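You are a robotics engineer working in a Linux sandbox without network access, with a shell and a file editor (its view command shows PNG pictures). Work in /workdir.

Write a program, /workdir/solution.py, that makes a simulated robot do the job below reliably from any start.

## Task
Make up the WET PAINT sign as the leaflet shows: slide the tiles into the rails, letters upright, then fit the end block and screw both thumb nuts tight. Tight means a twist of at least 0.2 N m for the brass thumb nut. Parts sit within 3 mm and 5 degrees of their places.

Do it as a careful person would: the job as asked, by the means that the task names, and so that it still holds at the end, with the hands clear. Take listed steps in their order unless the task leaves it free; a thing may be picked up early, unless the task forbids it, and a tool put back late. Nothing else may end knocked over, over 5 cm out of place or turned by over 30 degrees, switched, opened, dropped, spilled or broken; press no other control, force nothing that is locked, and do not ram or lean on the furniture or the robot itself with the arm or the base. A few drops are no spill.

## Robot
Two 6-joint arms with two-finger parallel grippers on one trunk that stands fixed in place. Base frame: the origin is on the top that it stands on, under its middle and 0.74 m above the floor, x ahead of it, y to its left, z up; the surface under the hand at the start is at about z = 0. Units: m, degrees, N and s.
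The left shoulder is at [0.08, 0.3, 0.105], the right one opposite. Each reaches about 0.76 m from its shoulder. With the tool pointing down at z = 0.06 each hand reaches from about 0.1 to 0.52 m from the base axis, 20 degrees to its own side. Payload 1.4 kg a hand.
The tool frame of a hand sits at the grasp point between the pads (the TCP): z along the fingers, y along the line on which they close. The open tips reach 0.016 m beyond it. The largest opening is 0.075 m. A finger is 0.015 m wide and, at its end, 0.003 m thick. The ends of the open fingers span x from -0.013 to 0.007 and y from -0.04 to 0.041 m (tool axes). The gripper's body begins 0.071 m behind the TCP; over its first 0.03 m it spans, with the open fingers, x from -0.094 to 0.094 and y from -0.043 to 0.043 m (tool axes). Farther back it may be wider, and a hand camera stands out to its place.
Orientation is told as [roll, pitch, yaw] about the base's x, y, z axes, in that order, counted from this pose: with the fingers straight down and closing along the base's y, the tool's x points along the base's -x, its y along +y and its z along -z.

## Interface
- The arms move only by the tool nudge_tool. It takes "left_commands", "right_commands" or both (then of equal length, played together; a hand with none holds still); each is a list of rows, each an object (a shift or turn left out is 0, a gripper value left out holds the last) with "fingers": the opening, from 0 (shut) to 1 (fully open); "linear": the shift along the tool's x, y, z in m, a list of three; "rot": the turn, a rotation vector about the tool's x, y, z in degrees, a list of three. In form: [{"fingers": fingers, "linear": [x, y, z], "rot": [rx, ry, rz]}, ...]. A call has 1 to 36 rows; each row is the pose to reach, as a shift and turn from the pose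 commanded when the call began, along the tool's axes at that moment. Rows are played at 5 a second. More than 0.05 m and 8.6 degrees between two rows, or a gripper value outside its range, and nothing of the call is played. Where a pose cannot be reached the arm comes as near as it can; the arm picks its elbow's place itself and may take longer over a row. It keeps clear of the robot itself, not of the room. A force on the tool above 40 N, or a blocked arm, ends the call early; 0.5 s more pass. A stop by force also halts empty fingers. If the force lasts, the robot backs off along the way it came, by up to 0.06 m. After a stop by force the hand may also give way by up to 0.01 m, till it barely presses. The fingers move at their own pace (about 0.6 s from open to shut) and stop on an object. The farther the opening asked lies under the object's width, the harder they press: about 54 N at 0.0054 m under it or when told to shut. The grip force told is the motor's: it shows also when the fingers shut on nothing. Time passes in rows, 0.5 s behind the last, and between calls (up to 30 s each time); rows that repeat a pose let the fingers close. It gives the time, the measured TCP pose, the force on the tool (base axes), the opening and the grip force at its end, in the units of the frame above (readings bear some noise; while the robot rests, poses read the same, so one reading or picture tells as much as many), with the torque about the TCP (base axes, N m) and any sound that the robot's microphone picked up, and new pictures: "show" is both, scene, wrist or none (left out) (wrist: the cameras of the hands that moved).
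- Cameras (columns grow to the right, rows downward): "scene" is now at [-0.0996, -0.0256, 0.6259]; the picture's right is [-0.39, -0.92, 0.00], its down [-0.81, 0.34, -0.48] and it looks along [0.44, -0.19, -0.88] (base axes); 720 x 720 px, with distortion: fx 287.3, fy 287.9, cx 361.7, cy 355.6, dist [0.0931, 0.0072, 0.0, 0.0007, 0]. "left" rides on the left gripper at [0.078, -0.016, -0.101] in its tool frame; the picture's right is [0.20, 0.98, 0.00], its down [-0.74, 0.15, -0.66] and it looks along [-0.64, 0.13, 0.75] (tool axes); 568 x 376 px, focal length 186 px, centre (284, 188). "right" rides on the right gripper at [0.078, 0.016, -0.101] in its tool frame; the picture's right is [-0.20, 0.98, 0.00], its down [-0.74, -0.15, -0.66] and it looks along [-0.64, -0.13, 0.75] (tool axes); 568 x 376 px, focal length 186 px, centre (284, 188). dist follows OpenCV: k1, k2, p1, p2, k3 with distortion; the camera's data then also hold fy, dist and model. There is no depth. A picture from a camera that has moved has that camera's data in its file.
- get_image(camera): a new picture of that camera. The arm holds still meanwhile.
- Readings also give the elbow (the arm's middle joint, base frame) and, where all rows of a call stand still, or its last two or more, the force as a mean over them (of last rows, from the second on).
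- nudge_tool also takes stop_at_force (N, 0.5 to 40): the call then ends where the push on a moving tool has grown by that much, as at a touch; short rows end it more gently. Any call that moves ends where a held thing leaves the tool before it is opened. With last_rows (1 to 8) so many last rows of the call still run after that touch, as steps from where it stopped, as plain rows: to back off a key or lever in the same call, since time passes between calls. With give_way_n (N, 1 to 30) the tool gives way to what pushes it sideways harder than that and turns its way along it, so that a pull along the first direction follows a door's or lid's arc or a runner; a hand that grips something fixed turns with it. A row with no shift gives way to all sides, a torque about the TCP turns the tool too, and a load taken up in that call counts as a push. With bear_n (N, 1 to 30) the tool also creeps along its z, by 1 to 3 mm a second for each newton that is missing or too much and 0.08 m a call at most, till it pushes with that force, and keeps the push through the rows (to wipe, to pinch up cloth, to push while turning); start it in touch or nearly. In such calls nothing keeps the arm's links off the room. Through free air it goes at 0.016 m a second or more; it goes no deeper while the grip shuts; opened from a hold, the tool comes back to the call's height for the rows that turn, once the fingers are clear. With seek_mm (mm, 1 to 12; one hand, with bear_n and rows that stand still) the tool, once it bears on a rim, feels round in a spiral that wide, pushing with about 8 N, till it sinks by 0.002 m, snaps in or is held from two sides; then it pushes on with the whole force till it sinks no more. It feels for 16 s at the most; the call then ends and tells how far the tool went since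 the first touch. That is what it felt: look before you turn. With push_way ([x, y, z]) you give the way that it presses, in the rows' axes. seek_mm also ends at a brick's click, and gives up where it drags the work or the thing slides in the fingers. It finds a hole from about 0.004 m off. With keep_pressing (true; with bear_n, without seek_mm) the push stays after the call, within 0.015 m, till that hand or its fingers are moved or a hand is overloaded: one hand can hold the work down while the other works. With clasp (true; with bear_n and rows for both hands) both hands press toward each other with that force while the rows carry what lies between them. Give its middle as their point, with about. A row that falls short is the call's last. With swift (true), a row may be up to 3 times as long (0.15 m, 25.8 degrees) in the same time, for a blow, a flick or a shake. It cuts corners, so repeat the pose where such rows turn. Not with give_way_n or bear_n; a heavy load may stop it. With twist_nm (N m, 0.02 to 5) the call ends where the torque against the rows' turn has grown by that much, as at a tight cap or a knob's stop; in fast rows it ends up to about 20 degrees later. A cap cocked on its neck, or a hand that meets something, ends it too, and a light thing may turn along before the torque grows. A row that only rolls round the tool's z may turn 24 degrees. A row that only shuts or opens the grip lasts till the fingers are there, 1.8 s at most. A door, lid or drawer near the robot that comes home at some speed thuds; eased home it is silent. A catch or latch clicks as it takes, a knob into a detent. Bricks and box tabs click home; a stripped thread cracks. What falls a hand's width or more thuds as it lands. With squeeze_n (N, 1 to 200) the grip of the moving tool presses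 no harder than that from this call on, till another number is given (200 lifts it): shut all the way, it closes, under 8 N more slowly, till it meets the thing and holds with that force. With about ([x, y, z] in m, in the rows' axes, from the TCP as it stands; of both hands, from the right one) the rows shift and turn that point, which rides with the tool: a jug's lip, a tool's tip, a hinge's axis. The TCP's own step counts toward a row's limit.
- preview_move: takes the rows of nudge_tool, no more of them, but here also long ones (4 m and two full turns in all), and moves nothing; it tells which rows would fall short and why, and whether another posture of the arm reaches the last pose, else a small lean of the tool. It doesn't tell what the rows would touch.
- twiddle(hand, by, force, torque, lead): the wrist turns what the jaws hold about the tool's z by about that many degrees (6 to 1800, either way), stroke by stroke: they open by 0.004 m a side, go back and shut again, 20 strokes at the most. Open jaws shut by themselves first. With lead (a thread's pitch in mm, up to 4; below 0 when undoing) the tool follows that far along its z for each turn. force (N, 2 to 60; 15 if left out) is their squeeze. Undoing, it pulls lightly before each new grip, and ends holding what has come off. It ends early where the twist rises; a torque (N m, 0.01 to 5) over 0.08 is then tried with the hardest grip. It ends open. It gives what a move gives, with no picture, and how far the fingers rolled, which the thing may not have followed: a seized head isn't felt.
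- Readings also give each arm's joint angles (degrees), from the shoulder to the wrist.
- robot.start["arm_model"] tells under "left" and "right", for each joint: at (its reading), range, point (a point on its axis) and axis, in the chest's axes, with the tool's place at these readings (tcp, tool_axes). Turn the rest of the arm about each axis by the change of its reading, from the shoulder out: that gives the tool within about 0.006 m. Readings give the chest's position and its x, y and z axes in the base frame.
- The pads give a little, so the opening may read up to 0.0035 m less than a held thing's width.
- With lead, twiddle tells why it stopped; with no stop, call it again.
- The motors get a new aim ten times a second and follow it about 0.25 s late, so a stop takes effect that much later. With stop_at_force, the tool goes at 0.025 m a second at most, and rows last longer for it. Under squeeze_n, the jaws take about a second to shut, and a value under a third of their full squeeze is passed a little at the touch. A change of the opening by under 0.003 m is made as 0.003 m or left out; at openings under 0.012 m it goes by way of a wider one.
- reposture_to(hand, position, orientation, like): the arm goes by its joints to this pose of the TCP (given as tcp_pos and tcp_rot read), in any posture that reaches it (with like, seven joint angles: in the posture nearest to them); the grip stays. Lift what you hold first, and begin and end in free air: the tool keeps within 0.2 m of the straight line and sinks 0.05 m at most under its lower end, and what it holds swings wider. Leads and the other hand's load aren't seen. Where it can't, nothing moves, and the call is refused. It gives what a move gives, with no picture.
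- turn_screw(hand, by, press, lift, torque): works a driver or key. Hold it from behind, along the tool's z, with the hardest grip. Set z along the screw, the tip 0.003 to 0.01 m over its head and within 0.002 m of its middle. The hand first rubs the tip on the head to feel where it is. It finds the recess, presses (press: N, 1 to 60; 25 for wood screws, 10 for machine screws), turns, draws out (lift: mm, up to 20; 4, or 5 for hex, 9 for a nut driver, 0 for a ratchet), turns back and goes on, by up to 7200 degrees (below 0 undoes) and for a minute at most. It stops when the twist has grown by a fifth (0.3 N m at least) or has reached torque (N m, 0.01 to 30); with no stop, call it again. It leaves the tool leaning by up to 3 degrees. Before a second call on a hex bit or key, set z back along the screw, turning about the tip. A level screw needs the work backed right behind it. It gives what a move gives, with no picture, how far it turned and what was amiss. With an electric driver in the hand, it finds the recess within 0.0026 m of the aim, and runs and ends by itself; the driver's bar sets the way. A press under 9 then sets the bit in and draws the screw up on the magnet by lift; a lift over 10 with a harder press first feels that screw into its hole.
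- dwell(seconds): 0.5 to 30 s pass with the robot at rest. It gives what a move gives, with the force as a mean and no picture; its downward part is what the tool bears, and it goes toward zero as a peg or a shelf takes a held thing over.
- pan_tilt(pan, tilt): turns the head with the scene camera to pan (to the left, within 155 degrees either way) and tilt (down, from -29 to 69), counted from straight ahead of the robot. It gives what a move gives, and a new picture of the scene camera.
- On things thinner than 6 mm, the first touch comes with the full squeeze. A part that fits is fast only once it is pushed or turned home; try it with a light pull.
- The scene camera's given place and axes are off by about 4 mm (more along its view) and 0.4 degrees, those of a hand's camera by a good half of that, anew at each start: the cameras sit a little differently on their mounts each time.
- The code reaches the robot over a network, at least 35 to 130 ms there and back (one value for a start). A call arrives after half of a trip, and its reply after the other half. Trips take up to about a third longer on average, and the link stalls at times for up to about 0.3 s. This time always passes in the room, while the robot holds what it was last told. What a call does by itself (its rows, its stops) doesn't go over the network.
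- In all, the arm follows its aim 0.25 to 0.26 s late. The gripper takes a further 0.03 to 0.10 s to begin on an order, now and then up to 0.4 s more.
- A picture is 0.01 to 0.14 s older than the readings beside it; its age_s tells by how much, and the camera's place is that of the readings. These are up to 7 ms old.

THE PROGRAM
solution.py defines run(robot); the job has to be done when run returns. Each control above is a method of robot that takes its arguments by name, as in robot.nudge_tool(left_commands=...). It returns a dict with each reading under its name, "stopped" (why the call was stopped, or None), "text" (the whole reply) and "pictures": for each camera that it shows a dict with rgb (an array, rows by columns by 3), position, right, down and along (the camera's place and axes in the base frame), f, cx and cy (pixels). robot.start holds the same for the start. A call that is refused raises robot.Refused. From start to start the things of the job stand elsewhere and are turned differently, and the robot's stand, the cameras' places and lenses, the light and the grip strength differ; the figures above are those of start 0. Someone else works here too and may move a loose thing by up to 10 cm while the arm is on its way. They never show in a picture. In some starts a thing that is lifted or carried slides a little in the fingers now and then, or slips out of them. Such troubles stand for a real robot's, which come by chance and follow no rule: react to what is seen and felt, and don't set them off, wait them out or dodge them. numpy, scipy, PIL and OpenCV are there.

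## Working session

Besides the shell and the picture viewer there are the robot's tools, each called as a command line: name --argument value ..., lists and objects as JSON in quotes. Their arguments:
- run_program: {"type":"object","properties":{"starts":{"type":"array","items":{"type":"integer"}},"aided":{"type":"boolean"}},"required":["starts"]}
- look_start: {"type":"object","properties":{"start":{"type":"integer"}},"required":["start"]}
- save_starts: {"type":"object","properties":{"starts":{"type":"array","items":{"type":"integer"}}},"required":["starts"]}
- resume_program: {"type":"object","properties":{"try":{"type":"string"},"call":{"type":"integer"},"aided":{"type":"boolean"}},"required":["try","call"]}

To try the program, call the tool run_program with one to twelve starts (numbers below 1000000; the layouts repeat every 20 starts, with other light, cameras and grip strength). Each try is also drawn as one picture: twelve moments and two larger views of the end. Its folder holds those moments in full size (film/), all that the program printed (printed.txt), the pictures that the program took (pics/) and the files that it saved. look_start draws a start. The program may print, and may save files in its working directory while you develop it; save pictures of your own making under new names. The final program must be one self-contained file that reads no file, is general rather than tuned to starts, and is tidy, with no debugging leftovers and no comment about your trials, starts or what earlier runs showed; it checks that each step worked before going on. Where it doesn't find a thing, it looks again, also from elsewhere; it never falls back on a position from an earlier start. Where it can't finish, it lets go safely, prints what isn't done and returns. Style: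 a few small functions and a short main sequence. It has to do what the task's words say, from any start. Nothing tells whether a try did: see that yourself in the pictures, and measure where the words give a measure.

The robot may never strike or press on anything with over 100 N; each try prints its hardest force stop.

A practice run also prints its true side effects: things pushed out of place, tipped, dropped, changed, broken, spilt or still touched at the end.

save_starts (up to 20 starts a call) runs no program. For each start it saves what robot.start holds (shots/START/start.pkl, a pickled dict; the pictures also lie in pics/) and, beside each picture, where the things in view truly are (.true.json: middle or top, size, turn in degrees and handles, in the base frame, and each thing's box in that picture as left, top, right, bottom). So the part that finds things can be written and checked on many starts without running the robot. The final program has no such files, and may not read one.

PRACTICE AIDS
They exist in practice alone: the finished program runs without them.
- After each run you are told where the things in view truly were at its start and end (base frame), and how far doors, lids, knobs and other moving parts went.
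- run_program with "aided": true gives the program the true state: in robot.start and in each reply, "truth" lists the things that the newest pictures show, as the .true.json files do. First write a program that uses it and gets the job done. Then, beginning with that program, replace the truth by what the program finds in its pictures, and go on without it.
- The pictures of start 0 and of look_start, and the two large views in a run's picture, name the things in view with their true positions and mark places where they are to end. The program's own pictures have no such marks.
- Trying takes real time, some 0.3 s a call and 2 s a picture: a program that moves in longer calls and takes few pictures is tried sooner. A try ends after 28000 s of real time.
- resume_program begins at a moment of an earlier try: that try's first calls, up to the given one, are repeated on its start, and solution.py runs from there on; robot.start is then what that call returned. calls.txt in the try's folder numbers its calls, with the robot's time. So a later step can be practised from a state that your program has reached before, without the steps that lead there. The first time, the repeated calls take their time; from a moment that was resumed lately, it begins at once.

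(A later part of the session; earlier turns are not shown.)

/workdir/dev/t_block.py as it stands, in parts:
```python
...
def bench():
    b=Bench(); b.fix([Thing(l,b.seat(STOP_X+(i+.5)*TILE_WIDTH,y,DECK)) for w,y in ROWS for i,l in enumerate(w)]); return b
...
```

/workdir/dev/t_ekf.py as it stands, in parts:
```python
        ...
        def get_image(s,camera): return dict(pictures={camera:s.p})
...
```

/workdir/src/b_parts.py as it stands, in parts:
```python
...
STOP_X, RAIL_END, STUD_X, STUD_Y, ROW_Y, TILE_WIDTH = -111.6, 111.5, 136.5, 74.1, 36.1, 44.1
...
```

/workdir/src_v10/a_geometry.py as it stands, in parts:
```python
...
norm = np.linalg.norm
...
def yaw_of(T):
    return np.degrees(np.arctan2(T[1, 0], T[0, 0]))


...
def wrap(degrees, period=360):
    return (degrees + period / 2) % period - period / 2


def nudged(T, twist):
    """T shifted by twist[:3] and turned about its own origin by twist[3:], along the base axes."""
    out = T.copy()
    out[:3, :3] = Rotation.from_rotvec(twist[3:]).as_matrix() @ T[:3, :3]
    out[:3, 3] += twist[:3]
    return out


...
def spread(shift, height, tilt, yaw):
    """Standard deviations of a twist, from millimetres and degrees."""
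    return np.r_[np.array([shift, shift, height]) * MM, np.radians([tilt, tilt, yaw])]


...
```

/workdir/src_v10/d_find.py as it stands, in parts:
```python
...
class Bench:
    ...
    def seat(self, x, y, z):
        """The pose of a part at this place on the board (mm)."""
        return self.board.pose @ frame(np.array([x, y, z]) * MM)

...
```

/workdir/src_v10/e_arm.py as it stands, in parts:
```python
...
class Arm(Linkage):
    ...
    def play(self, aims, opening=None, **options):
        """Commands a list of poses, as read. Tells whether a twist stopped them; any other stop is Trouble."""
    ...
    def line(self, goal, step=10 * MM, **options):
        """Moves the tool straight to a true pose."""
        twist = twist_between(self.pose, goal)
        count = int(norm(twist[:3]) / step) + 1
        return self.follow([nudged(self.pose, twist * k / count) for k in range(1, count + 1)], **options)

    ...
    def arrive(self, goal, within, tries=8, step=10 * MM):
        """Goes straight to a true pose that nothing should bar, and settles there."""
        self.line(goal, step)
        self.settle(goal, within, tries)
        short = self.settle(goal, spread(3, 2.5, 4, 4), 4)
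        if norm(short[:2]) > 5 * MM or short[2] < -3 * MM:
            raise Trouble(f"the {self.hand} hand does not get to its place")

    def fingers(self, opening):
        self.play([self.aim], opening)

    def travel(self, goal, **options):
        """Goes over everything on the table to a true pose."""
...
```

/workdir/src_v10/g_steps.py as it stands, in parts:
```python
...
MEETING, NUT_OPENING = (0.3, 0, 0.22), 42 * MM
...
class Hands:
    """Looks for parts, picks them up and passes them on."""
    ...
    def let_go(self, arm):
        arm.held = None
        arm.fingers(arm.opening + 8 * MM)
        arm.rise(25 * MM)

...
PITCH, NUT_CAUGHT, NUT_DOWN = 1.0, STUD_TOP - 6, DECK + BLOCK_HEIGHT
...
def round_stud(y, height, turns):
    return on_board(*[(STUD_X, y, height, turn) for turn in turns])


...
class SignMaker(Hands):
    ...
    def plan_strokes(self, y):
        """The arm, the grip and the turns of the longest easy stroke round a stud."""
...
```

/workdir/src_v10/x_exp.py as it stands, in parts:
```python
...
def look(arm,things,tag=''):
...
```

```bash
cd /workdir && cat src/g_steps.py
```

```text
# ---------------------------------------------------------------- seeing and handling

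MEETING, NUT_OPENING = (0.3, 0, 0.22), 42 * MM
# For a fallen nut: the lean of the hand about its x, the height of the finger tips (mm), the turns that look alike.
TIPS = {"upturned nut": (40, 5.5, range(0, 360, 30)), "standing nut": (30, 9, [0])}


class Hands:
    """Looks for parts, picks them up and passes them on."""

    def __init__(self, robot):
        self.robot, self.bench = robot, Bench()
        self.arms = [Arm(robot, "left"), Arm(robot, "right")]
        self.belief, self.setbacks = Belief(self.arms), 0
        self.mishaps = Trouble, robot.Refused, ValueError

    def survey(self):
        for arm in self.arms:
            arm.park()
        reply = self.robot.pan_tilt(pan=(0, -20, 20)[self.setbacks % 3], tilt=62)
        self.bench.survey(View(reply["pictures"]["scene"]))
        self.belief.drop_things()
        for arm in self.arms:
            arm.obstacles = self.bench.leaflets

    def calibrate(self):
        """Finds everything, and learns the errors of both arms afresh from a few views of the board."""
        self.belief = Belief(self.arms)
        self.survey()
        for arm in self.arms:
            x, y = self.bench.board.pose[:2, 3] - arm.base
            swing = min(arm.inward * np.degrees(np.arctan2(y, x)), 45) - 3 * self.setbacks
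            for less, radius, height, roll in ((0, 0.25, 0.11, 0), (5, 0.36, 0.09, -45), (40, 0.28, 0.1, 70)):
                posts = [arm.around(swing - less, radius - back, height, arm.inward * roll) for back in (0, 0.06)]
                arm.travel(min(posts, key=lambda T: cramping(T, arm.obstacles)), opening=FULL_OPENING)
                self.look(arm, None if less else self.bench.board)
            arm.park()

    def other(self, arm):
        return self.arms[1 - self.arms.index(arm)]

    def loose(self, kind):
        return [part for part in self.bench.loose if part.kind == kind]

    def find(self, kind):
        """The loose part of this kind that is nearest to the board's open end; searches the table if none is known."""
        sweeps = list(itertools.product(self.arms[::-1], ((0, -90), (-40, 90), (-40, -90), (30, 90), (0, 0))))
        while not self.loose(kind):
            if not sweeps:
                raise Trouble(f"no {kind} part is to be found")
            arm, (swing, roll) = sweeps.pop(0)
            if kind in GLYPHS and self.loose("back"):
                self.turn_over(*self.loose("back"))
                self.survey()
            else:
                self.other(arm).park()
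                arm.travel(arm.around(swing - 9 * self.setbacks, SWING_RADIUS, 0.15, roll), opening=FULL_OPENING)
                self.bench.add_seen(self.look(arm))
        return min(self.loose(kind), key=lambda part: norm(part.pose[:3, 3] - self.bench.seat(STUD_X, 0, 0)[:3, 3]))

    def look(self, arm, wanted=None):
        """Measures the hand, what it holds and the things round it against each other; wanted has to show."""
        view = arm.view()
        near = [thing for thing in self.bench.things if thing is wanted or thing is not arm.held
                and apart(thing, view) < 0.25 + thing.shape.size.max() / 2]
        for part in (arm.held, wanted):
            if part and "nut" in part.kind:
                view.heed_glare(part)
        if arm.held:
            self.check_grip(arm, view, near)
        if not any(self.belief.measure(arm, view, near, wanted, effort) for effort in range(3)) and wanted:
            if wanted in self.bench.loose:
                self.bench.loose.remove(wanted)
            raise Trouble(f"the {wanted.kind} is not where it was")
        return view

    def check_grip(self, arm, view, scenery):
        """Measures how the held part sits in the fingers; a nut's small outline tells little of its depth."""
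        part = arm.held
        share = 0.125 if "nut" in part.kind else 1
        for doubt, reaches in ((2, (5, 3, 2, 2)), (6, (14, 10, 7, 5, 3, 2, 2))):
            arm.carry()
            fit(view, [part], scenery + [part], independent(EXACT, doubt * spread(1, share, share, 1)), reaches)
            if view.support([part], scenery + [part]) > LEAST_SUPPORT[part.kind]:
                arm.grip = inv(part.pose) @ arm.pose
                corners = np.array(list(itertools.product((-0.53, 0.53), (-0.52, 0.52), (0, 1)))) * part.shape.size
                view.solids.append((hull_planes(apply(inv(view.pose) @ part.pose, corners)), HAND, HAND))
                return
        arm.carry()
        raise Trouble(f"the {part.kind} sits badly in the hand")

    def pick(self, arm, part, grip, opening):
        planned = part.pose
        arm.travel(arm.leaned(raised(part.pose @ grip, 35 * MM)), opening=opening)
        self.look(arm, part)
        if (abs(twist_between(planned, part.pose)) > spread(20, 20, 20, 20)).any():
            raise Trouble(f"the {part.kind} has been moved")
        arm.line(raised(part.pose @ grip, 15 * MM))
        self.look(arm, part)
        arm.arrive(raised(part.pose @ grip, 12 * MM), spread(1.2, 2, 1, 1))
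        arm.arrive(part.pose @ grip, spread(1.2, 1, 1, 1), 4, 6 * MM)
        arm.fingers(0)
        if abs(part.shape.size[:2] - arm.opening).min() > 4 * MM:
            raise Trouble(f"the fingers missed the {part.kind}")
        arm.held, arm.grip, arm.came_from = part, inv(part.pose) @ arm.pose, part.pose
        arm.rise(15 * MM)

    def set_down(self, arm, spot):
        part = arm.held
        arm.travel(arm.leaned(raised(spot @ arm.grip, 20 * MM)))
        self.look(arm)
        arm.line(raised(spot @ arm.grip, -2 * MM), 4 * MM)
        if part.pose[2, 3] > spot[2, 3] + 6 * MM:
            raise Trouble(f"something is in the way of the {part.kind}")
        part.pose, part.doubt = frame((*part.pose[:2, 3], spot[2, 3]), yaw_of(part.pose)), level(6, 3)
        self.let_go(arm)

    def let_go(self, arm):
        arm.held = None
        arm.fingers(arm.opening + 8 * MM)
        arm.rise(25 * MM)

    def fetch(self, part, places):
        """Gets a part into a hand that can take it to one of the places, given in the board's frame.

        Returns the arm, the grip that was planned and the place.
        """
        if self.setbacks and part.kind in STOCK:
            self.inspect(part, places)
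        for _ in range(3):
            goals = self.bench.board.pose @ places
            arm, grip, opening, goal = plan_move(self.arms, self.bench.things, part, goals, self.setbacks)
            self.pick(arm, part, grip, opening)
            if np.ndim(goal) == 0:
                return arm, grip, places[goal]
            self.set_down(arm, goal)
        raise Trouble(f"the {part.kind} cannot be brought to the board")

    def turn_over(self, back):
        """Passes a tile that lies face down to the other hand in the air, and lays it down face up."""
        meetings = [[frame(MEETING, roll=roll) @ frame(yaw=turn)] for roll in (-90, 90) for turn in (-90, 90)]
        giver, _, place = self.fetch(back, inv(self.bench.board.pose) @ meetings)
        giver.travel(self.bench.board.pose @ place[0] @ giver.grip)
        taker, tile = self.other(giver), Thing("blank", back.pose @ frame((0, 0, back.shape.size[2]), pitch=180))
        grips, leans = grips_of((0, 180), 0)
        grip = grips[np.argmin(taker.strain(tile.pose @ grips) + leans)]
        spots = free_spots(back, self.bench.things)[:, 1]
        spot = spots[np.argmin(taker.strain(spots @ grip) + norm(spots[:, :3, 3] - MEETING, axis=1))]
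        taker.travel(tile.pose @ frame((0, 0, 50 * MM)) @ grip, opening=FULL_OPENING)
        taker.line(tile.pose @ grip)
        taker.settle(tile.pose @ grip, spread(1.5, 1.5, 2, 2))
        taker.held, taker.grip, taker.came_from = tile, grip, spot
        taker.fingers(0)
        giver.held = None
        giver.fingers(FULL_OPENING)
        giver.line(back.pose @ frame((0, 0, 50 * MM)) @ giver.grip)
        giver.park()
        self.set_down(taker, spot)

    def inspect(self, part, places):
        """Looks closely at how a part lies. A fallen nut is tipped onto its next side, and has to be found anew."""
        arm, grip, _, _ = plan_move(self.arms, self.bench.things, part, self.bench.board.pose @ places, self.setbacks)
        arm.travel(arm.leaned(raised(part.pose @ grip, 45 * MM)), opening=FULL_OPENING)
        view = self.look(arm)
        if part.kind == "nut":
            view.heed_glare(part)
        found = how_it_lies(view, part, self.bench.things)
        if found.kind != part.kind:
            self.bench.loose[self.bench.loose.index(part)] = found
            self.tip_over(found)
            raise Trouble("the nut had fallen over")
        part.pose, part.doubt = found.pose, spread(2, 2, 2, 2)

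    def tip_over(self, nut):
        """Takes a nut with the hand leaning one way, and sets it down with the hand leaning the other way."""
        lean, above, turns = TIPS[nut.kind]
        others, choices = [t for t in self.bench.things if t is not nut], [*itertools.product((0, 15, 30), (90, 270))]
        grips = np.array([frame((0, 0, above * MM), roll=less - lean) @ frame(yaw=turn) for less, turn in choices])
        grips = grips @ frame((2 * MM, 0, FINGER_TIP)) @ DOWN
        sites = np.array([[raised(nut.pose, 15 * MM), nut.pose] @ frame(yaw=turn) for turn in turns])
        costs = strains(self.arms, sites, grips) + cramping(sites[:, 1:] @ grips, others)
        costs += chance(costs.shape, self.setbacks) + [less + 3 * (turn == 90) for less, turn in choices]
        arm, site, grip = easiest(self.arms, costs, sites, grips, NUT_OPENING)
        nut.pose, tipped = sites[site, 1], frame(roll=2 * lean - choices[grip][0])
        self.pick(arm, nut, grips[grip], NUT_OPENING)
        spots = free_spots(nut, others)[:, 1] @ raised(tipped, -apply(tipped, nut.shape.points)[:, 2].min())
        costs = arm.strain(spots @ arm.grip) + cramping(spots @ arm.grip, others)
        self.set_down(arm, spots[np.argmin(costs + norm(spots[:, :3, 3] - MEETING, axis=1))])

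    def free_hands(self):
        """Puts back what a hand holds and lifts the hands clear."""
        for arm in self.arms:
            if arm.came_from is None:
                arm.held = None
            if arm.held:
                with contextlib.suppress(*self.mishaps):
                    arm.rise(15 * MM)
                    self.set_down(arm, arm.came_from)
            if arm.held:
                with contextlib.suppress(*self.mishaps):
                    arm.line(raised(arm.pose, arm.came_from[2, 3] - arm.held.pose[2, 3]), 4 * MM)
            if not arm.parked:
                with contextlib.suppress(*self.mishaps):
                    self.let_go(arm)

    def recover(self):
        """Frees the hands and finds everything anew; after several setbacks it also measures the arms again."""
        self.free_hands()
        if self.setbacks == 4:
            self.calibrate()
        else:
            self.survey()

    def persist(self, name, step, *args):
        """Does a step, and after a mishap tries again."""
        for self.setbacks in range(7):
            try:
                if self.setbacks:
                    self.recover()
                return step(*args)
            except self.mishaps as mishap:
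                print(f"{name}: {mishap}")
        raise Trouble(name)


# ---------------------------------------------------------------- the steps of the leaflet

APRON_X, ENTERED_X, FINGER_GAP = 137, 77, 7
PITCH, NUT_CAUGHT, NUT_DOWN = 1.0, STUD_TOP - 6, DECK + BLOCK_HEIGHT
STARTING_TURN = np.arange(0, 71, 10)
SWIVEL = 2 * np.sin(np.linspace(0, 2 * np.pi, 36))
TIGHT, AMPLY_TIGHT = 0.24, 0.33
FEELERS = np.array([(0, 0, 0), (1.7, 0, 0), (-1.7, 0, 0), (0, 1.4, 0), (0, -1.4, 0)]) * MM


def on_board(*places):
    """Poses in the board's frame, from x, y, z (mm) and turn."""
    return np.array([frame(np.array(place[:3]) * MM, *place[3:]) for place in places])


def round_stud(y, height, turns):
    return on_board(*[(STUD_X, y, height, turn) for turn in turns])


def home_x(index):
    return STOP_X + (index + 0.5) * TILE_WIDTH


class SignMaker(Hands):
    def fitted_at(self, y):
        """The movable parts in the rail or on the stud at y."""
        return [part for part in self.bench.fitted if abs(self.bench.place_of(part)[1] - y) < 10]

    def shove_row(self, tiles, y, x):
        """Notes that the last of the tiles in a rail has pushed the others on, and how roughly that is known."""
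        for tile in tiles[::-1]:
            x = min(x, self.bench.place_of(tile)[0])
            tile.pose, tile.doubt = self.bench.seat(x, y, DECK), level(4, 2)
            x -= TILE_WIDTH

    def fit_tile(self, letter, y, index):
        """Slides a tile into its rail, far enough to leave room for the next."""
        tile, row = self.find(letter), self.fitted_at(y)
        end = max(ENTERED_X, home_x(index) + FINGER_GAP)
        x, side, _, turn = self.bench.place_of(tile)
        if abs(side - y) < 5 and abs(wrap(turn, SYMMETRY.get(letter, 360))) < 10 and 0 < x < APRON_X - 5:
            arm = self.push(row + [tile], y, end)
        else:
            way = on_board((APRON_X, y, DECK + 15), (APRON_X, y, DECK), (end, y, DECK))
            arm, grip, _ = self.fetch(tile, way[None])
            self.slide(arm, grip, y, end)
            self.shove_row(row, y, end + 3 - TILE_WIDTH - FINGER_GAP)
            self.shove_row([tile], y, end + 3)
        self.look(arm, tile)
        x, side, _, turn = self.bench.place_of(tile)
        if x > end + 9 or abs(side - y) > 2.5 or abs(turn) > 5:
            raise Trouble("the tile is not in its rail")
        self.bench.mount(tile)

    def slide(self, arm, grip, y, end):
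        """Lays the held tile before the rail and slides it in between the loosened fingers."""
        seat = self.bench.seat
        arm.travel(arm.leaned(seat(APRON_X, y, DECK + 30) @ arm.grip))
        self.look(arm, self.bench.board)
        arm.line(seat(APRON_X, y, DECK + 5) @ arm.grip)
        self.look(arm, self.bench.board)
        short = arm.settle(seat(APRON_X, y, DECK + 0.5) @ arm.grip, spread(0.9, 1, 1, 1))
        if (abs(short) > spread(2.5, 2.5, 4, 4)).any():
            raise Trouble("the tile does not come to lie before its rail")
        arm.held = None
        arm.fingers((TILE_WIDTH + 3.5) * MM)
        arm.line(seat(end, y, DECK + 0.5) @ grip, 6 * MM)
        arm.settle(seat(end, y, DECK + 0.5) @ grip, spread(4, 4, 4, 4), 2)
        arm.rise(25 * MM)

    def push(self, tiles, y, x):
        """Pushes the last of the tiles along its rail to x with shut fingers; returns the arm."""
        start, end = self.bench.place_of(tiles[-1])[0] + TILE_WIDTH / 2 + 14, x + TILE_WIDTH / 2 + 2
        way = on_board((start, y, DECK + 20), (start, y, DECK), (end, y, DECK))
        grips, leans = grips_of((90, 270), 5)
        sites = (self.bench.board.pose @ way)[None]
        costs = strains(self.arms, sites, grips) + leans + [[[arm.parked]] for arm in self.arms]
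        arm, _, choice = easiest(self.arms, costs, sites, grips, 0)
        grip = grips[choice]
        arm.travel(self.bench.board.pose @ way[0] @ grip, opening=0)
        self.look(arm, self.bench.board)
        arm.arrive(self.bench.board.pose @ way[1] @ grip, spread(1.5, 1, 1.5, 1.5), 4)
        arm.line(self.bench.board.pose @ way[2] @ grip, 4 * MM)
        arm.settle(self.bench.board.pose @ way[2] @ grip, spread(1.2, 2, 3, 3), 2)
        arm.line(self.bench.seat(end + 10, y, DECK + 25) @ grip)
        self.shove_row(tiles, y, x)
        return arm

    def pack_row(self, y):
        """Pushes a full row up to the fixed block."""
        row, more = self.fitted_at(y), 1.5
        for _ in range(3):
            arm = self.push(row, y, home_x(len(row) - 1) - more)
            for index, tile in enumerate(row):
                tile.pose = self.bench.seat(home_x(index), y, DECK)
            self.look(arm, row[-1])
            short = self.bench.place_of(row[-1])[0] - home_x(len(row) - 1)
            if short < 1.3:
                break
            more += min(short, 2.5)
        else:
            raise Trouble("the row does not go home")
        for index, tile in enumerate(row):
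            tile.pose = self.bench.seat(home_x(index), y, DECK)
        self.bench.fix(row)

    def onto_stud(self, arm, place, aside, within):
        """Centres the held part over the stud tips and lowers it 5 mm onto them.

        place is in the board's frame; aside shifts it along the tool's axes, to feel for the hole.
        """
        def goal(height):
            return raised(self.bench.board.pose @ place, height * MM) @ arm.grip @ frame(aside)

        arm.travel(arm.leaned(goal(12)))
        arm.resync()
        self.look(arm, self.bench.board)
        arm.line(goal(3))
        for _ in range(2):
            self.look(arm, self.bench.board)
            arm.settle(goal(1.5), within, 12)
        arm.settle(goal(-5), within, 5)

    def fit_block(self):
        """Lowers the end block over both studs and lets it slide down them."""
        block, heights = self.find("block"), (STUD_TOP, STUD_TOP + 5, DECK + 3)
        places = np.array([on_board(*[(STUD_X, 0, z, turn) for z in heights]) for turn in (0, 180)])
        arm, _, (tips, above, low) = self.fetch(block, places)
        for aside in FEELERS:
            self.onto_stud(arm, tips, 0.6 * aside, spread(0.35, 1, 0.7, 0.2))
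            if self.onto_both_studs(arm):
                arm.line(self.bench.board.pose @ low @ arm.grip, 3 * MM)
                if arm.settle(self.bench.board.pose @ low @ arm.grip, spread(3, 2.5, 4, 4), 3)[2] > -5.5 * MM:
                    break
                self.look(arm)
            arm.line(self.bench.board.pose @ above @ arm.grip, 3 * MM)
        else:
            raise Trouble("the block does not go onto the studs")
        self.let_go(arm)
        block.pose, block.doubt = self.bench.board.pose @ raised(low, -3 * MM), spread(0.5, 2, 1, 0.3)
        self.check_block(arm, block)

    def studs_in(self, arm):
        """Where across the board a stud is in the held block; an end that rests on a stud tips it in the fingers."""
        self.look(arm)
        holes = apply(inv(self.bench.board.pose) @ arm.held.pose, np.outer((-1, 1), (0, STUD_Y * MM, 0))) / MM
        return holes[holes[:, 2] < STUD_TOP - 2.5, 1]

    def onto_both_studs(self, arm):
        """Tells whether both studs are in the block. With one in, it first swings the block to and fro about that."""
        entered = self.studs_in(arm)
        if len(entered) == 1:
            pivot = self.bench.seat(STUD_X, entered[0], DECK)
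            arm.play([pivot @ frame(yaw=turn) @ inv(pivot) @ arm.aim for turn in SWIVEL])
            entered = self.studs_in(arm)
        return len(entered) == 2

    def check_block(self, arm, block):
        """Measures how the block has come to lie; the gap between it and the rails shows as a dark line."""
        bench = self.bench
        bench.board.shape = joined(bench.board, [Thing("shadow", bench.seat(RAIL_END - 0.5, 0, DECK))])
        self.look(arm)
        x, y, z, turn = bench.place_of(block)
        if z > DECK + 3:
            raise Trouble("the block is not down")
        block.pose = bench.seat(x, y, DECK) @ frame(yaw=turn)
        bench.fix([block])

    def fit_nut(self, y):
        """Screws a nut onto a stud till it is tight, and checks that it is down on the block."""
        nut = self.fitted_at(y)[0] if self.fitted_at(y) else self.start_nut(y)
        arm = self.tighten(nut, y)
        nut.pose, nut.doubt = self.bench.seat(STUD_X, y, NUT_DOWN), spread(0.5, 2, 0.05, 0.05)
        self.look(arm, nut)
        if self.bench.place_of(nut)[2] > NUT_DOWN + 2.5:
            raise Trouble("the nut is tight but not down")
        self.bench.fix([nut])

    def start_nut(self, y):
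        """Sets a nut on its stud and turns it till the thread catches."""
        nut = self.find("nut")
        places = np.array([[*round_stud(y, STUD_TOP + 3, [turn]), *round_stud(y, STUD_TOP - 8, turn - STARTING_TURN)]
                           for turn in range(0, 360, 30)])
        arm, _, place = self.fetch(nut, places)
        turns, origin = yaw_of(place[0]) - STARTING_TURN, arm.came_from
        for aside in FEELERS:
            self.onto_stud(arm, round_stud(y, STUD_TOP, turns)[0], aside, spread(0.4, 1, 1, 2))
            arm.came_from = None
            arm.follow(self.bench.board.pose @ round_stud(y, STUD_TOP - 8, turns[1:]) @ arm.grip)
            self.look(arm)
            if self.bench.place_of(nut)[2] < STUD_TOP - 3:
                self.bench.mount(nut)
                self.let_go(arm)
                return nut
            arm.follow(self.bench.board.pose @ round_stud(y, STUD_TOP - 2, turns[-2::-1]) @ arm.grip)
            arm.came_from = origin
        raise Trouble("the nut does not catch")

    def plan_strokes(self, y):
        """The arm, the grip and the turns of the longest easy stroke round a stud."""
        arcs = [start - np.linspace(0, span, 13) for span in (198, 160, 120, 80, 50) for start in range(0, 360, 15)]
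        ways = [[*round_stud(y, STUD_TOP + 10, arc[:1]), *round_stud(y, NUT_CAUGHT - 3, arc)] for arc in arcs]
        sites = self.bench.board.pose @ np.array(ways)
        grips, leans = grips_of([0], 5.5)
        costs = strains(self.arms, sites, grips) + leans + [[(200 - np.ptp(arc)) / 12] for arc in arcs]
        costs += chance(costs.shape, self.setbacks) + [[[arm.parked]] for arm in self.arms]
        arm, site, grip = easiest(self.arms, costs, sites, grips, NUT_OPENING, margin=(12 - self.setbacks) * MM)
        return arm, grips[grip], arcs[site]

    def tighten(self, nut, y):
        """Turns a nut stroke by stroke, till the wrist has twice felt that it is tight; returns the arm."""
        board, (arm, grip, arc) = self.bench.board, self.plan_strokes(y)
        height, frictions, wrung = np.clip(self.bench.place_of(nut)[2], NUT_DOWN, NUT_CAUGHT), [0.12], []
        arm.travel(board.pose @ round_stud(y, height + 18, arc)[0] @ grip, opening=NUT_OPENING)
        for _ in range(int(3600 / np.ptp(arc))):
            nut.pose, nut.doubt = self.bench.seat(STUD_X, y, height), spread(0.5, 1, 0.05, 0.05)
            self.look(arm, board)
            if self.turn_nut(arm, nut, board.pose @ round_stud(y, height, arc) @ grip):
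                wrung.append(self.wring(arm, np.median(frictions)))
            else:
                frictions.append(arm.twist)
            if sum(twist > np.median(frictions) + TIGHT for twist in wrung) >= 2:
                self.let_go(arm)
                return arm
            turned = wrap(arc[0] - yaw_of(inv(board.pose) @ arm.pose @ inv(grip)) - 100) + 100
            height = max(height - PITCH * turned / 360, NUT_DOWN)
            arm.fingers(NUT_OPENING)
            passed = arc[arc[0] - arc <= max(turned, 0) + 10]
            arm.follow(board.pose @ round_stud(y, height, passed[::-1]) @ grip, turn=6)
        raise Trouble("the nut does not get tight")

    def turn_nut(self, arm, nut, way):
        """Grips the nut and turns it along the way; tells whether it resisted before the end."""
        arm.arrive(way[0], spread(1.2, 1.2, 1.5, 3), 4)
        arm.fingers(0)
        if abs(arm.opening - nut.shape.size[0]) > 4 * MM:
            self.bench.fitted.remove(nut)
            raise Trouble("the nut is not on its stud")
        return arm.follow(way[1:], turn=6, twist_nm=0.22)

    def wring(self, arm, friction):
        """Turns on in small steps and returns the highest twist.

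        It ends at an ample twist, at a slip once the nut is tight, or before the pads roll off the nut.
        """
        most, start = 0, arm.pose
        for _ in range(14):
            if arm.barred:
                raise Trouble("the robot itself is in the way of the turn")
            if arm.inward * arm.joints[5] > arm.limits[5, 1] - np.radians(9):
                break
            arm.play([nudged(arm.aim, np.radians([0, 0, 0, 0, 0, -3]))] * 4)
            most = max(most, arm.twist)
            enough = TIGHT if arm.twist < most - 0.12 else AMPLY_TIGHT
            if most > friction + enough or norm(arm.pose[:2, 3] - start[:2, 3]) > 3.3 * MM:
                break
        return most


def run(robot):
    maker = SignMaker(robot)
    try:
        maker.persist("finding the parts", maker.calibrate)
        for word, y in ROWS:
            for index, letter in enumerate(word):
                maker.persist(f"tile {index + 1} of {word}", maker.fit_tile, letter, y, index)
            maker.persist(f"pushing {word} home", maker.pack_row, y)
        maker.persist("the end block", maker.fit_block)
        for y in (STUD_Y, -STUD_Y):
            maker.persist("a thumb nut", maker.fit_nut, y)
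        print("The sign is made up.")
    except Trouble as step:
        print(f"Not done: {step} and what follows it.")
    maker.free_hands()
    for arm in maker.arms:
        with contextlib.suppress(*maker.mishaps):
            arm.park()
```

```bash
cd /workdir && cat src/z_tight.py; ls runs | tail -20; cat mk.sh
```

```text
_ps2=Hands.persist
def _p2(self,name,step,*a):
    r=_ps2(self,name,step,*a)
    if name=='a thumb nut' and a[0]<0:
        for y,sign in ((STUD_Y,1),(-STUD_Y,-1)):
            board=self.bench.board; arm,grip,arc=self.plan_strokes(y); mid=[arc[4 if sign<0 else 7]]
            arm.travel(board.pose@round_stud(y,NUT_DOWN+18,mid)[0]@grip,opening=NUT_OPENING); self.look(arm,board)
            arm.line(board.pose@round_stud(y,NUT_DOWN+4,mid)[0]@grip); self.look(arm,board)
            goal=board.pose@round_stud(y,NUT_DOWN,mid)[0]@grip
            arm.arrive(goal,spread(.6,1,1,2),8)
            def yaws():
                t=self.robot.get_image(camera=arm.hand)['truth']; c=self.bench.seat(STUD_X,y,0)[:2,3]
                return [x['yaw'] for x in t if 'nut' in x['name'] and norm(np.array(x['centre'][:2])-c)<.03],[x['yaw'] for x in t if 'board' in x['name']]
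            print('TEST','loosen' if sign>0 else 'tighten','open',arm.twist,yaws())
            free=[]
            for k in (1,2,3): arm.play([nudged(arm.aim,np.radians([0,0,0,0,0,sign*2]))]*3); free.append(arm.twist)
            print('  free',free)
            arm.fingers(0); print('  shut',arm.twist,yaws()); y0=yaw_of(arm.read)
            for k in range(16):
                arm.play([nudged(arm.aim,np.radians([0,0,0,0,0,sign*1.5]))]*4)
                print('  step',k,'tool %.1f'%wrap(yaw_of(arm.read)-y0),'twist',arm.twist,yaws())
            self.let_go(arm); print('  after',yaws())
    return r
Hands.persist=_p2
079_start821
079_start823
079_start824
079_start827
079_start829
079_start830
079_start831
079_start832
079_start835
079_start836
079_start838
080_start823
080_start830
080_start831
080_start838
081_start831
082_start831
083_start831
084_start831
085_start831
#!/bin/bash
cd /workdir; ./build.sh a_geometry.py b_parts.py c_vision.py d_find.py e_arm.py f_plan.py g_steps.py "$@"; python3 -m py_compile solution.py && wc -l solution.py
```

```bash
cd /workdir && cat src/z_down.py; cat src/z_debug.py | head -80; grep -A22 "TEST" runs/080_start830/out.txt | cut -c1-170 | head -60
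```

```text
_sd=Hands.set_down
def _sd2(self,arm,spot):
    part=arm.held
    print(' set_down',part.kind,(spot[:3,3]*1000).round(),'loose',[(t.kind,(t.pose[:3,3]*1000).round().tolist()) for t in self.bench.loose if t.kind=='nut'])
    try: return _sd(self,arm,spot)
    except Trouble:
        print('  set_down failed: part z %.1f barred %s'%(part.pose[2,3]*1000,arm.barred),'lag',fmt(twist_between(arm.read,arm.aim)),_CALLS[-1][2][:900]); raise
Hands.set_down=_sd2


# ---- development only
import pickle, traceback, time as _time
np.set_printoptions(precision=1,suppress=True,linewidth=220)
_N=[0]; _T=[0,None]; _CALLS=[]
def fmt(t): return np.r_[t[:3]*1000,np.degrees(t[3:])]
def overlay(view,things,scenery,sc=2):
    im=cv2.resize(view.rgb[:,:,::-1].astype(np.uint8),None,fx=sc,fy=sc,interpolation=cv2.INTER_CUBIC)
    for t in things:
        idx,tg,n,st,_=view.edges(t,scenery,2); px=view.project(apply(t.pose,t.shape.points[idx])); off=((tg-px)*n).sum(1)
        for p,o,s in zip(px,off,st):
            x,y=((p+.5)*sc-.5).round().astype(int); im[y:y+2,x:x+2]=(0,255,0) if abs(o)<1.2 and s>.15 else (255,0,255)
    return im
class _Robot:
    def __init__(s,r): s._r=r; s.start=r.start; s.Refused=r.Refused; s.calls=0
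    def __getattr__(s,name):
        def call(**k):
            r=getattr(s._r,name)(**k); s.calls+=1; _T[0]=r.get('time',_T[0]); _T[1]=r.get('truth',_T[1]); _T[2:]=[s.calls]
            if name=='nudge_tool' and (r['stopped'] and 'torque grew' not in r['stopped'] or 'out of reach' in r['text']): print('   !! call',s.calls,[l.replace('approached as far as the arm can','').replace('the arm would meet ','')[:200] for l in r['text'].split('\n') if 'stopped' in l or 'out of reach' in l])
            if name=='nudge_tool':
                odd=[l[:200] for l in r['text'].split('\n') if not re.match(r'(time|left.|right.|chest|head pan|$)',l) and 'stopped' not in l and 'out of reach' not in l and 'stops so far' not in l]
                if odd: print('   !! odd',s.calls,odd)
                _CALLS.append((s.calls,k,r['text']))
            if 'twist_nm' in k: print('   stroke twist',r['left_wrist_torque' if 'left_commands' in k else 'right_wrist_torque'][2])
            snd=[l for l in r['text'].split('\n') if 'sound' in l or 'heard' in l or 'thud' in l or 'crack' in l]
            if snd: print('   !! sound',s.calls,snd)
            return r
        return call
_view=Arm.view
def _v(self):
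    self.last_view=_view(self); return self.last_view
Arm.view=_v
_look=Hands.look
def _l(self,arm,wanted=None):
    p0=arm.pose; g0=arm.grip; _N[0]+=1; ok='FAIL'
    try:
        r=_look(self,arm,wanted); ok=''; return r
    finally:
        v=arm.last_view; near=[t for t in self.bench.things if t is not arm.held]
        sup=[(t,v.support([t],near)) for t in near]
        im=overlay(v,near,near); h=''
        if arm.held:
            v.solids=v.solids[:3]; h=' held %s %.2f'%(fmt(twist_between(inv(g0),inv(arm.grip))),v.support([arm.held],near+[arm.held]) or 0)
            im2=overlay(v,[arm.held],near+[arm.held]); m=(im2[...,1]==255)&(im2[...,0]==0)|(im2[...,1]==0)&(im2[...,0]==255); im[m]=im2[m]
        print(' L%d c%d %s %s%s'%(_N[0],_T[2],arm.hand[0],ok,fmt(twist_between(p0,arm.pose))),' '.join('%s%s:%.2f'%('>'*(t is wanted),t.kind,s) for t,s in sup if (t is wanted or 0<s<.55 and t.kind!='tray'))+h+''.join(' @%s'%np.array(self.bench.place_of(t)) for t in [arm.held]+self.bench.loose+self.bench.fitted[-1:] if t and (t.kind in('nut','block') or t is wanted) and abs(self.bench.place_of(t)[0]-120)<45 and abs(self.bench.place_of(t)[1])<80))
        cv2.imwrite('o%03d.jpg'%_N[0],im,[1,80])
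Hands.look=_l
_pm=plan_move
def plan_move(arms,things,part,places,chance):
    c=_T[2]; arm,grip,op,goal=_pm(arms,things,part,places,chance)
    print(' plan',part.kind,(part.pose[:3,3]*1000).round(),arm.hand,'turn %.0f lean %.0f op %.0f'%(yaw_of(grip@DOWN),tilt_of(grip@DOWN),op*1000),goal if np.ndim(goal)==0 else 'relay %s %.0f'%((goal[:2,3]*1000).round(),yaw_of(goal)),'calls',_T[2]-c)
    return arm,grip,op,goal
_ps=Hands.persist
def _p(self,name,step,*a):
    print('==',name,'t=%.0f call %s'%(_T[0],_T[2:]))
    r=_ps(self,name,step,*a)
    return r
Hands.persist=_p
_sv=Bench.survey
def _s(self,view):
    _N[0]+=1
    try: _sv(self,view)
    finally:
        print(' S%d'%_N[0],' '.join('%s%s:%.2f'%(t.kind,(t.pose[:3,3]*1000).round().astype(int).tolist() if t.kind in('board','nut','block') or t.doubt[2]>MM else '',view.support([t],self.things) or 0) for t in self.things))
        cv2.imwrite('o%03d.jpg'%_N[0],overlay(view,self.things,self.things)[240:1000],[1,85])
Bench.survey=_s
_pst=SignMaker.plan_strokes
def _pp(self,y):
    arm,grip,arc=_pst(self,y); print(' strokes',arm.hand,'lean %.0f'%tilt_of(grip@DOWN),arc[[0,-1]]); return arm,grip,arc
SignMaker.plan_strokes=_pp
_wr=SignMaker.wring
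def _w(self,arm,e):
    m=_wr(self,arm,e); print('  wring %.2f/%.2f'%(m,e)); return m
SignMaker.wring=_w
_st=Arm.settle
def _se(self,goal,within,tries=8):
    c=_T[2]; m=_st(self,goal,within,tries)
    if (abs(m)>within).any(): print('   settle left',fmt(m),_T[2]-c)
    return m
TEST loosen open 0.04 ([-72.0], [-20.0])
  free [0.01, -0.04, 0.0]
  shut -0.01 ([-72.0], [-20.0])
  step 0 tool 0.2 twist -0.17 ([-72.0], [-20.0])
  step 1 tool 0.6 twist -0.27 ([-71.0], [-20.0])
  step 2 tool 1.5 twist -0.38 ([-70.0], [-20.0])
  step 3 tool 3.1 twist -0.38 ([-69.0], [-20.0])
  step 4 tool 4.7 twist -0.34 ([-67.0], [-20.0])
  step 5 tool 6.4 twist -0.36 ([-66.0], [-20.0])
  step 6 tool 8.1 twist -0.26 ([-64.0], [-20.0])
  step 7 tool 9.7 twist -0.24 ([-62.0], [-20.0])
  step 8 tool 11.2 twist -0.24 ([-61.0], [-20.0])
  step 9 tool 13.1 twist -0.22 ([-59.0], [-20.0])
  step 10 tool 14.7 twist -0.21 ([-57.0], [-20.0])
  step 11 tool 16.2 twist -0.21 ([-56.0], [-20.0])
  step 12 tool 18.0 twist -0.16 ([-54.0], [-20.0])
  step 13 tool 19.8 twist -0.13 ([-52.0], [-20.0])
  step 14 tool 21.3 twist -0.13 ([-51.0], [-20.0])
  step 15 tool 22.8 twist -0.1 ([-49.0], [-20.0])
  after ([-49.0], [-20.0])
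 strokes right lean 0 [150. -48.]
 L112 c837 r [ 0.4 -0.6  0.2  0.  -0.1 -0.2] >board:0.88
 L113 c839 r [-0.3  0.2  0.  -0.   0.1 -0. ] >board:0.89
TEST tighten open -0.02 ([-68.0], [-20.0])
  free [0.01, 0.03, 0.02]
  shut 0.05 ([-68.0], [-20.0])
  step 0 tool -0.3 twist 0.21 ([-69.0], [-20.0])
  step 1 tool -0.6 twist 0.3 ([-69.0], [-20.0])
  step 2 tool -1.3 twist 0.43 ([-69.0], [-20.0])
  step 3 tool -2.7 twist 0.43 ([-69.0], [-20.0])
  step 4 tool -4.6 twist 0.42 ([-70.0], [-20.0])
  step 5 tool -6.0 twist 0.43 ([-70.0], [-20.0])
  step 6 tool -7.8 twist 0.36 ([-70.0], [-20.0])
  step 7 tool -9.6 twist 0.35 ([-70.0], [-20.0])
  step 8 tool -11.6 twist 0.28 ([-70.0], [-20.0])
  step 9 tool -13.4 twist 0.26 ([-70.0], [-20.0])
  step 10 tool -15.0 twist 0.22 ([-70.0], [-20.0])
  step 11 tool -16.9 twist 0.14 ([-70.0], [-20.0])
  step 12 tool -18.6 twist 0.09 ([-70.0], [-20.0])
  step 13 tool -20.1 twist 0.08 ([-70.0], [-20.0])
  step 14 tool -21.5 twist 0.13 ([-70.0], [-20.0])
  step 15 tool -22.8 twist 0.19 ([-70.0], [-20.0])
  after ([-70.0], [-20.0])
The sign is made up.
END t=1564 calls 890 real 909
```

```bash
cd /workdir && cat > src/z_tight2.py <<'EOF'

_ps2=Hands.persist
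def _p2(self,name,step,*a):
    r=_ps2(self,name,step,*a)
    if name=='a thumb nut' and a[0]<0:
        for y in (STUD_Y,-STUD_Y):
            board=self.bench.board; arm,grip,arc=self.plan_strokes(y); mid=[arc[4]]
            arm.travel(board.pose@round_stud(y,NUT_DOWN+18,mid)[0]@grip,opening=NUT_OPENING); self.look(arm,board)
            arm.line(board.pose@round_stud(y,NUT_DOWN+4,mid)[0]@grip); self.look(arm,board)
            goal=board.pose@round_stud(y,NUT_DOWN,mid)[0]@grip
            arm.arrive(goal,spread(.6,1,1,2),8)
            def yaws():
                t=self.robot.get_image(camera=arm.hand)['truth']; c=self.bench.seat(STUD_X,y,0)[:2,3]
                return [x['yaw'] for x in t if 'nut' in x['name'] and norm(np.array(x['centre'][:2])-c)<.03],[x['yaw'] for x in t if 'board' in x['name']]
            free=[]
            for k in (1,2,3): arm.play([nudged(arm.aim,np.radians([0,0,0,0,0,-2]))]*3); free.append(arm.twist)
            arm.fingers(0); before=yaws(); y0=yaw_of(arm.read); tw=[]
            for k in range(7):
                arm.play([nudged(arm.aim,np.radians([0,0,0,0,0,-1.5]))]*4); tw.append(arm.twist)
                if arm.twist>.4: break
            print('TEST nut',y,'free',free,'twists',tw,'tool %.1f'%wrap(yaw_of(arm.read)-y0),'nut/board yaw',before,'->',yaws())
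            self.let_go(arm)
    return r
Hands.persist=_p2
EOF
./mk.sh z_debug.py z_tight2.py
```

```text
1798 solution.py
```

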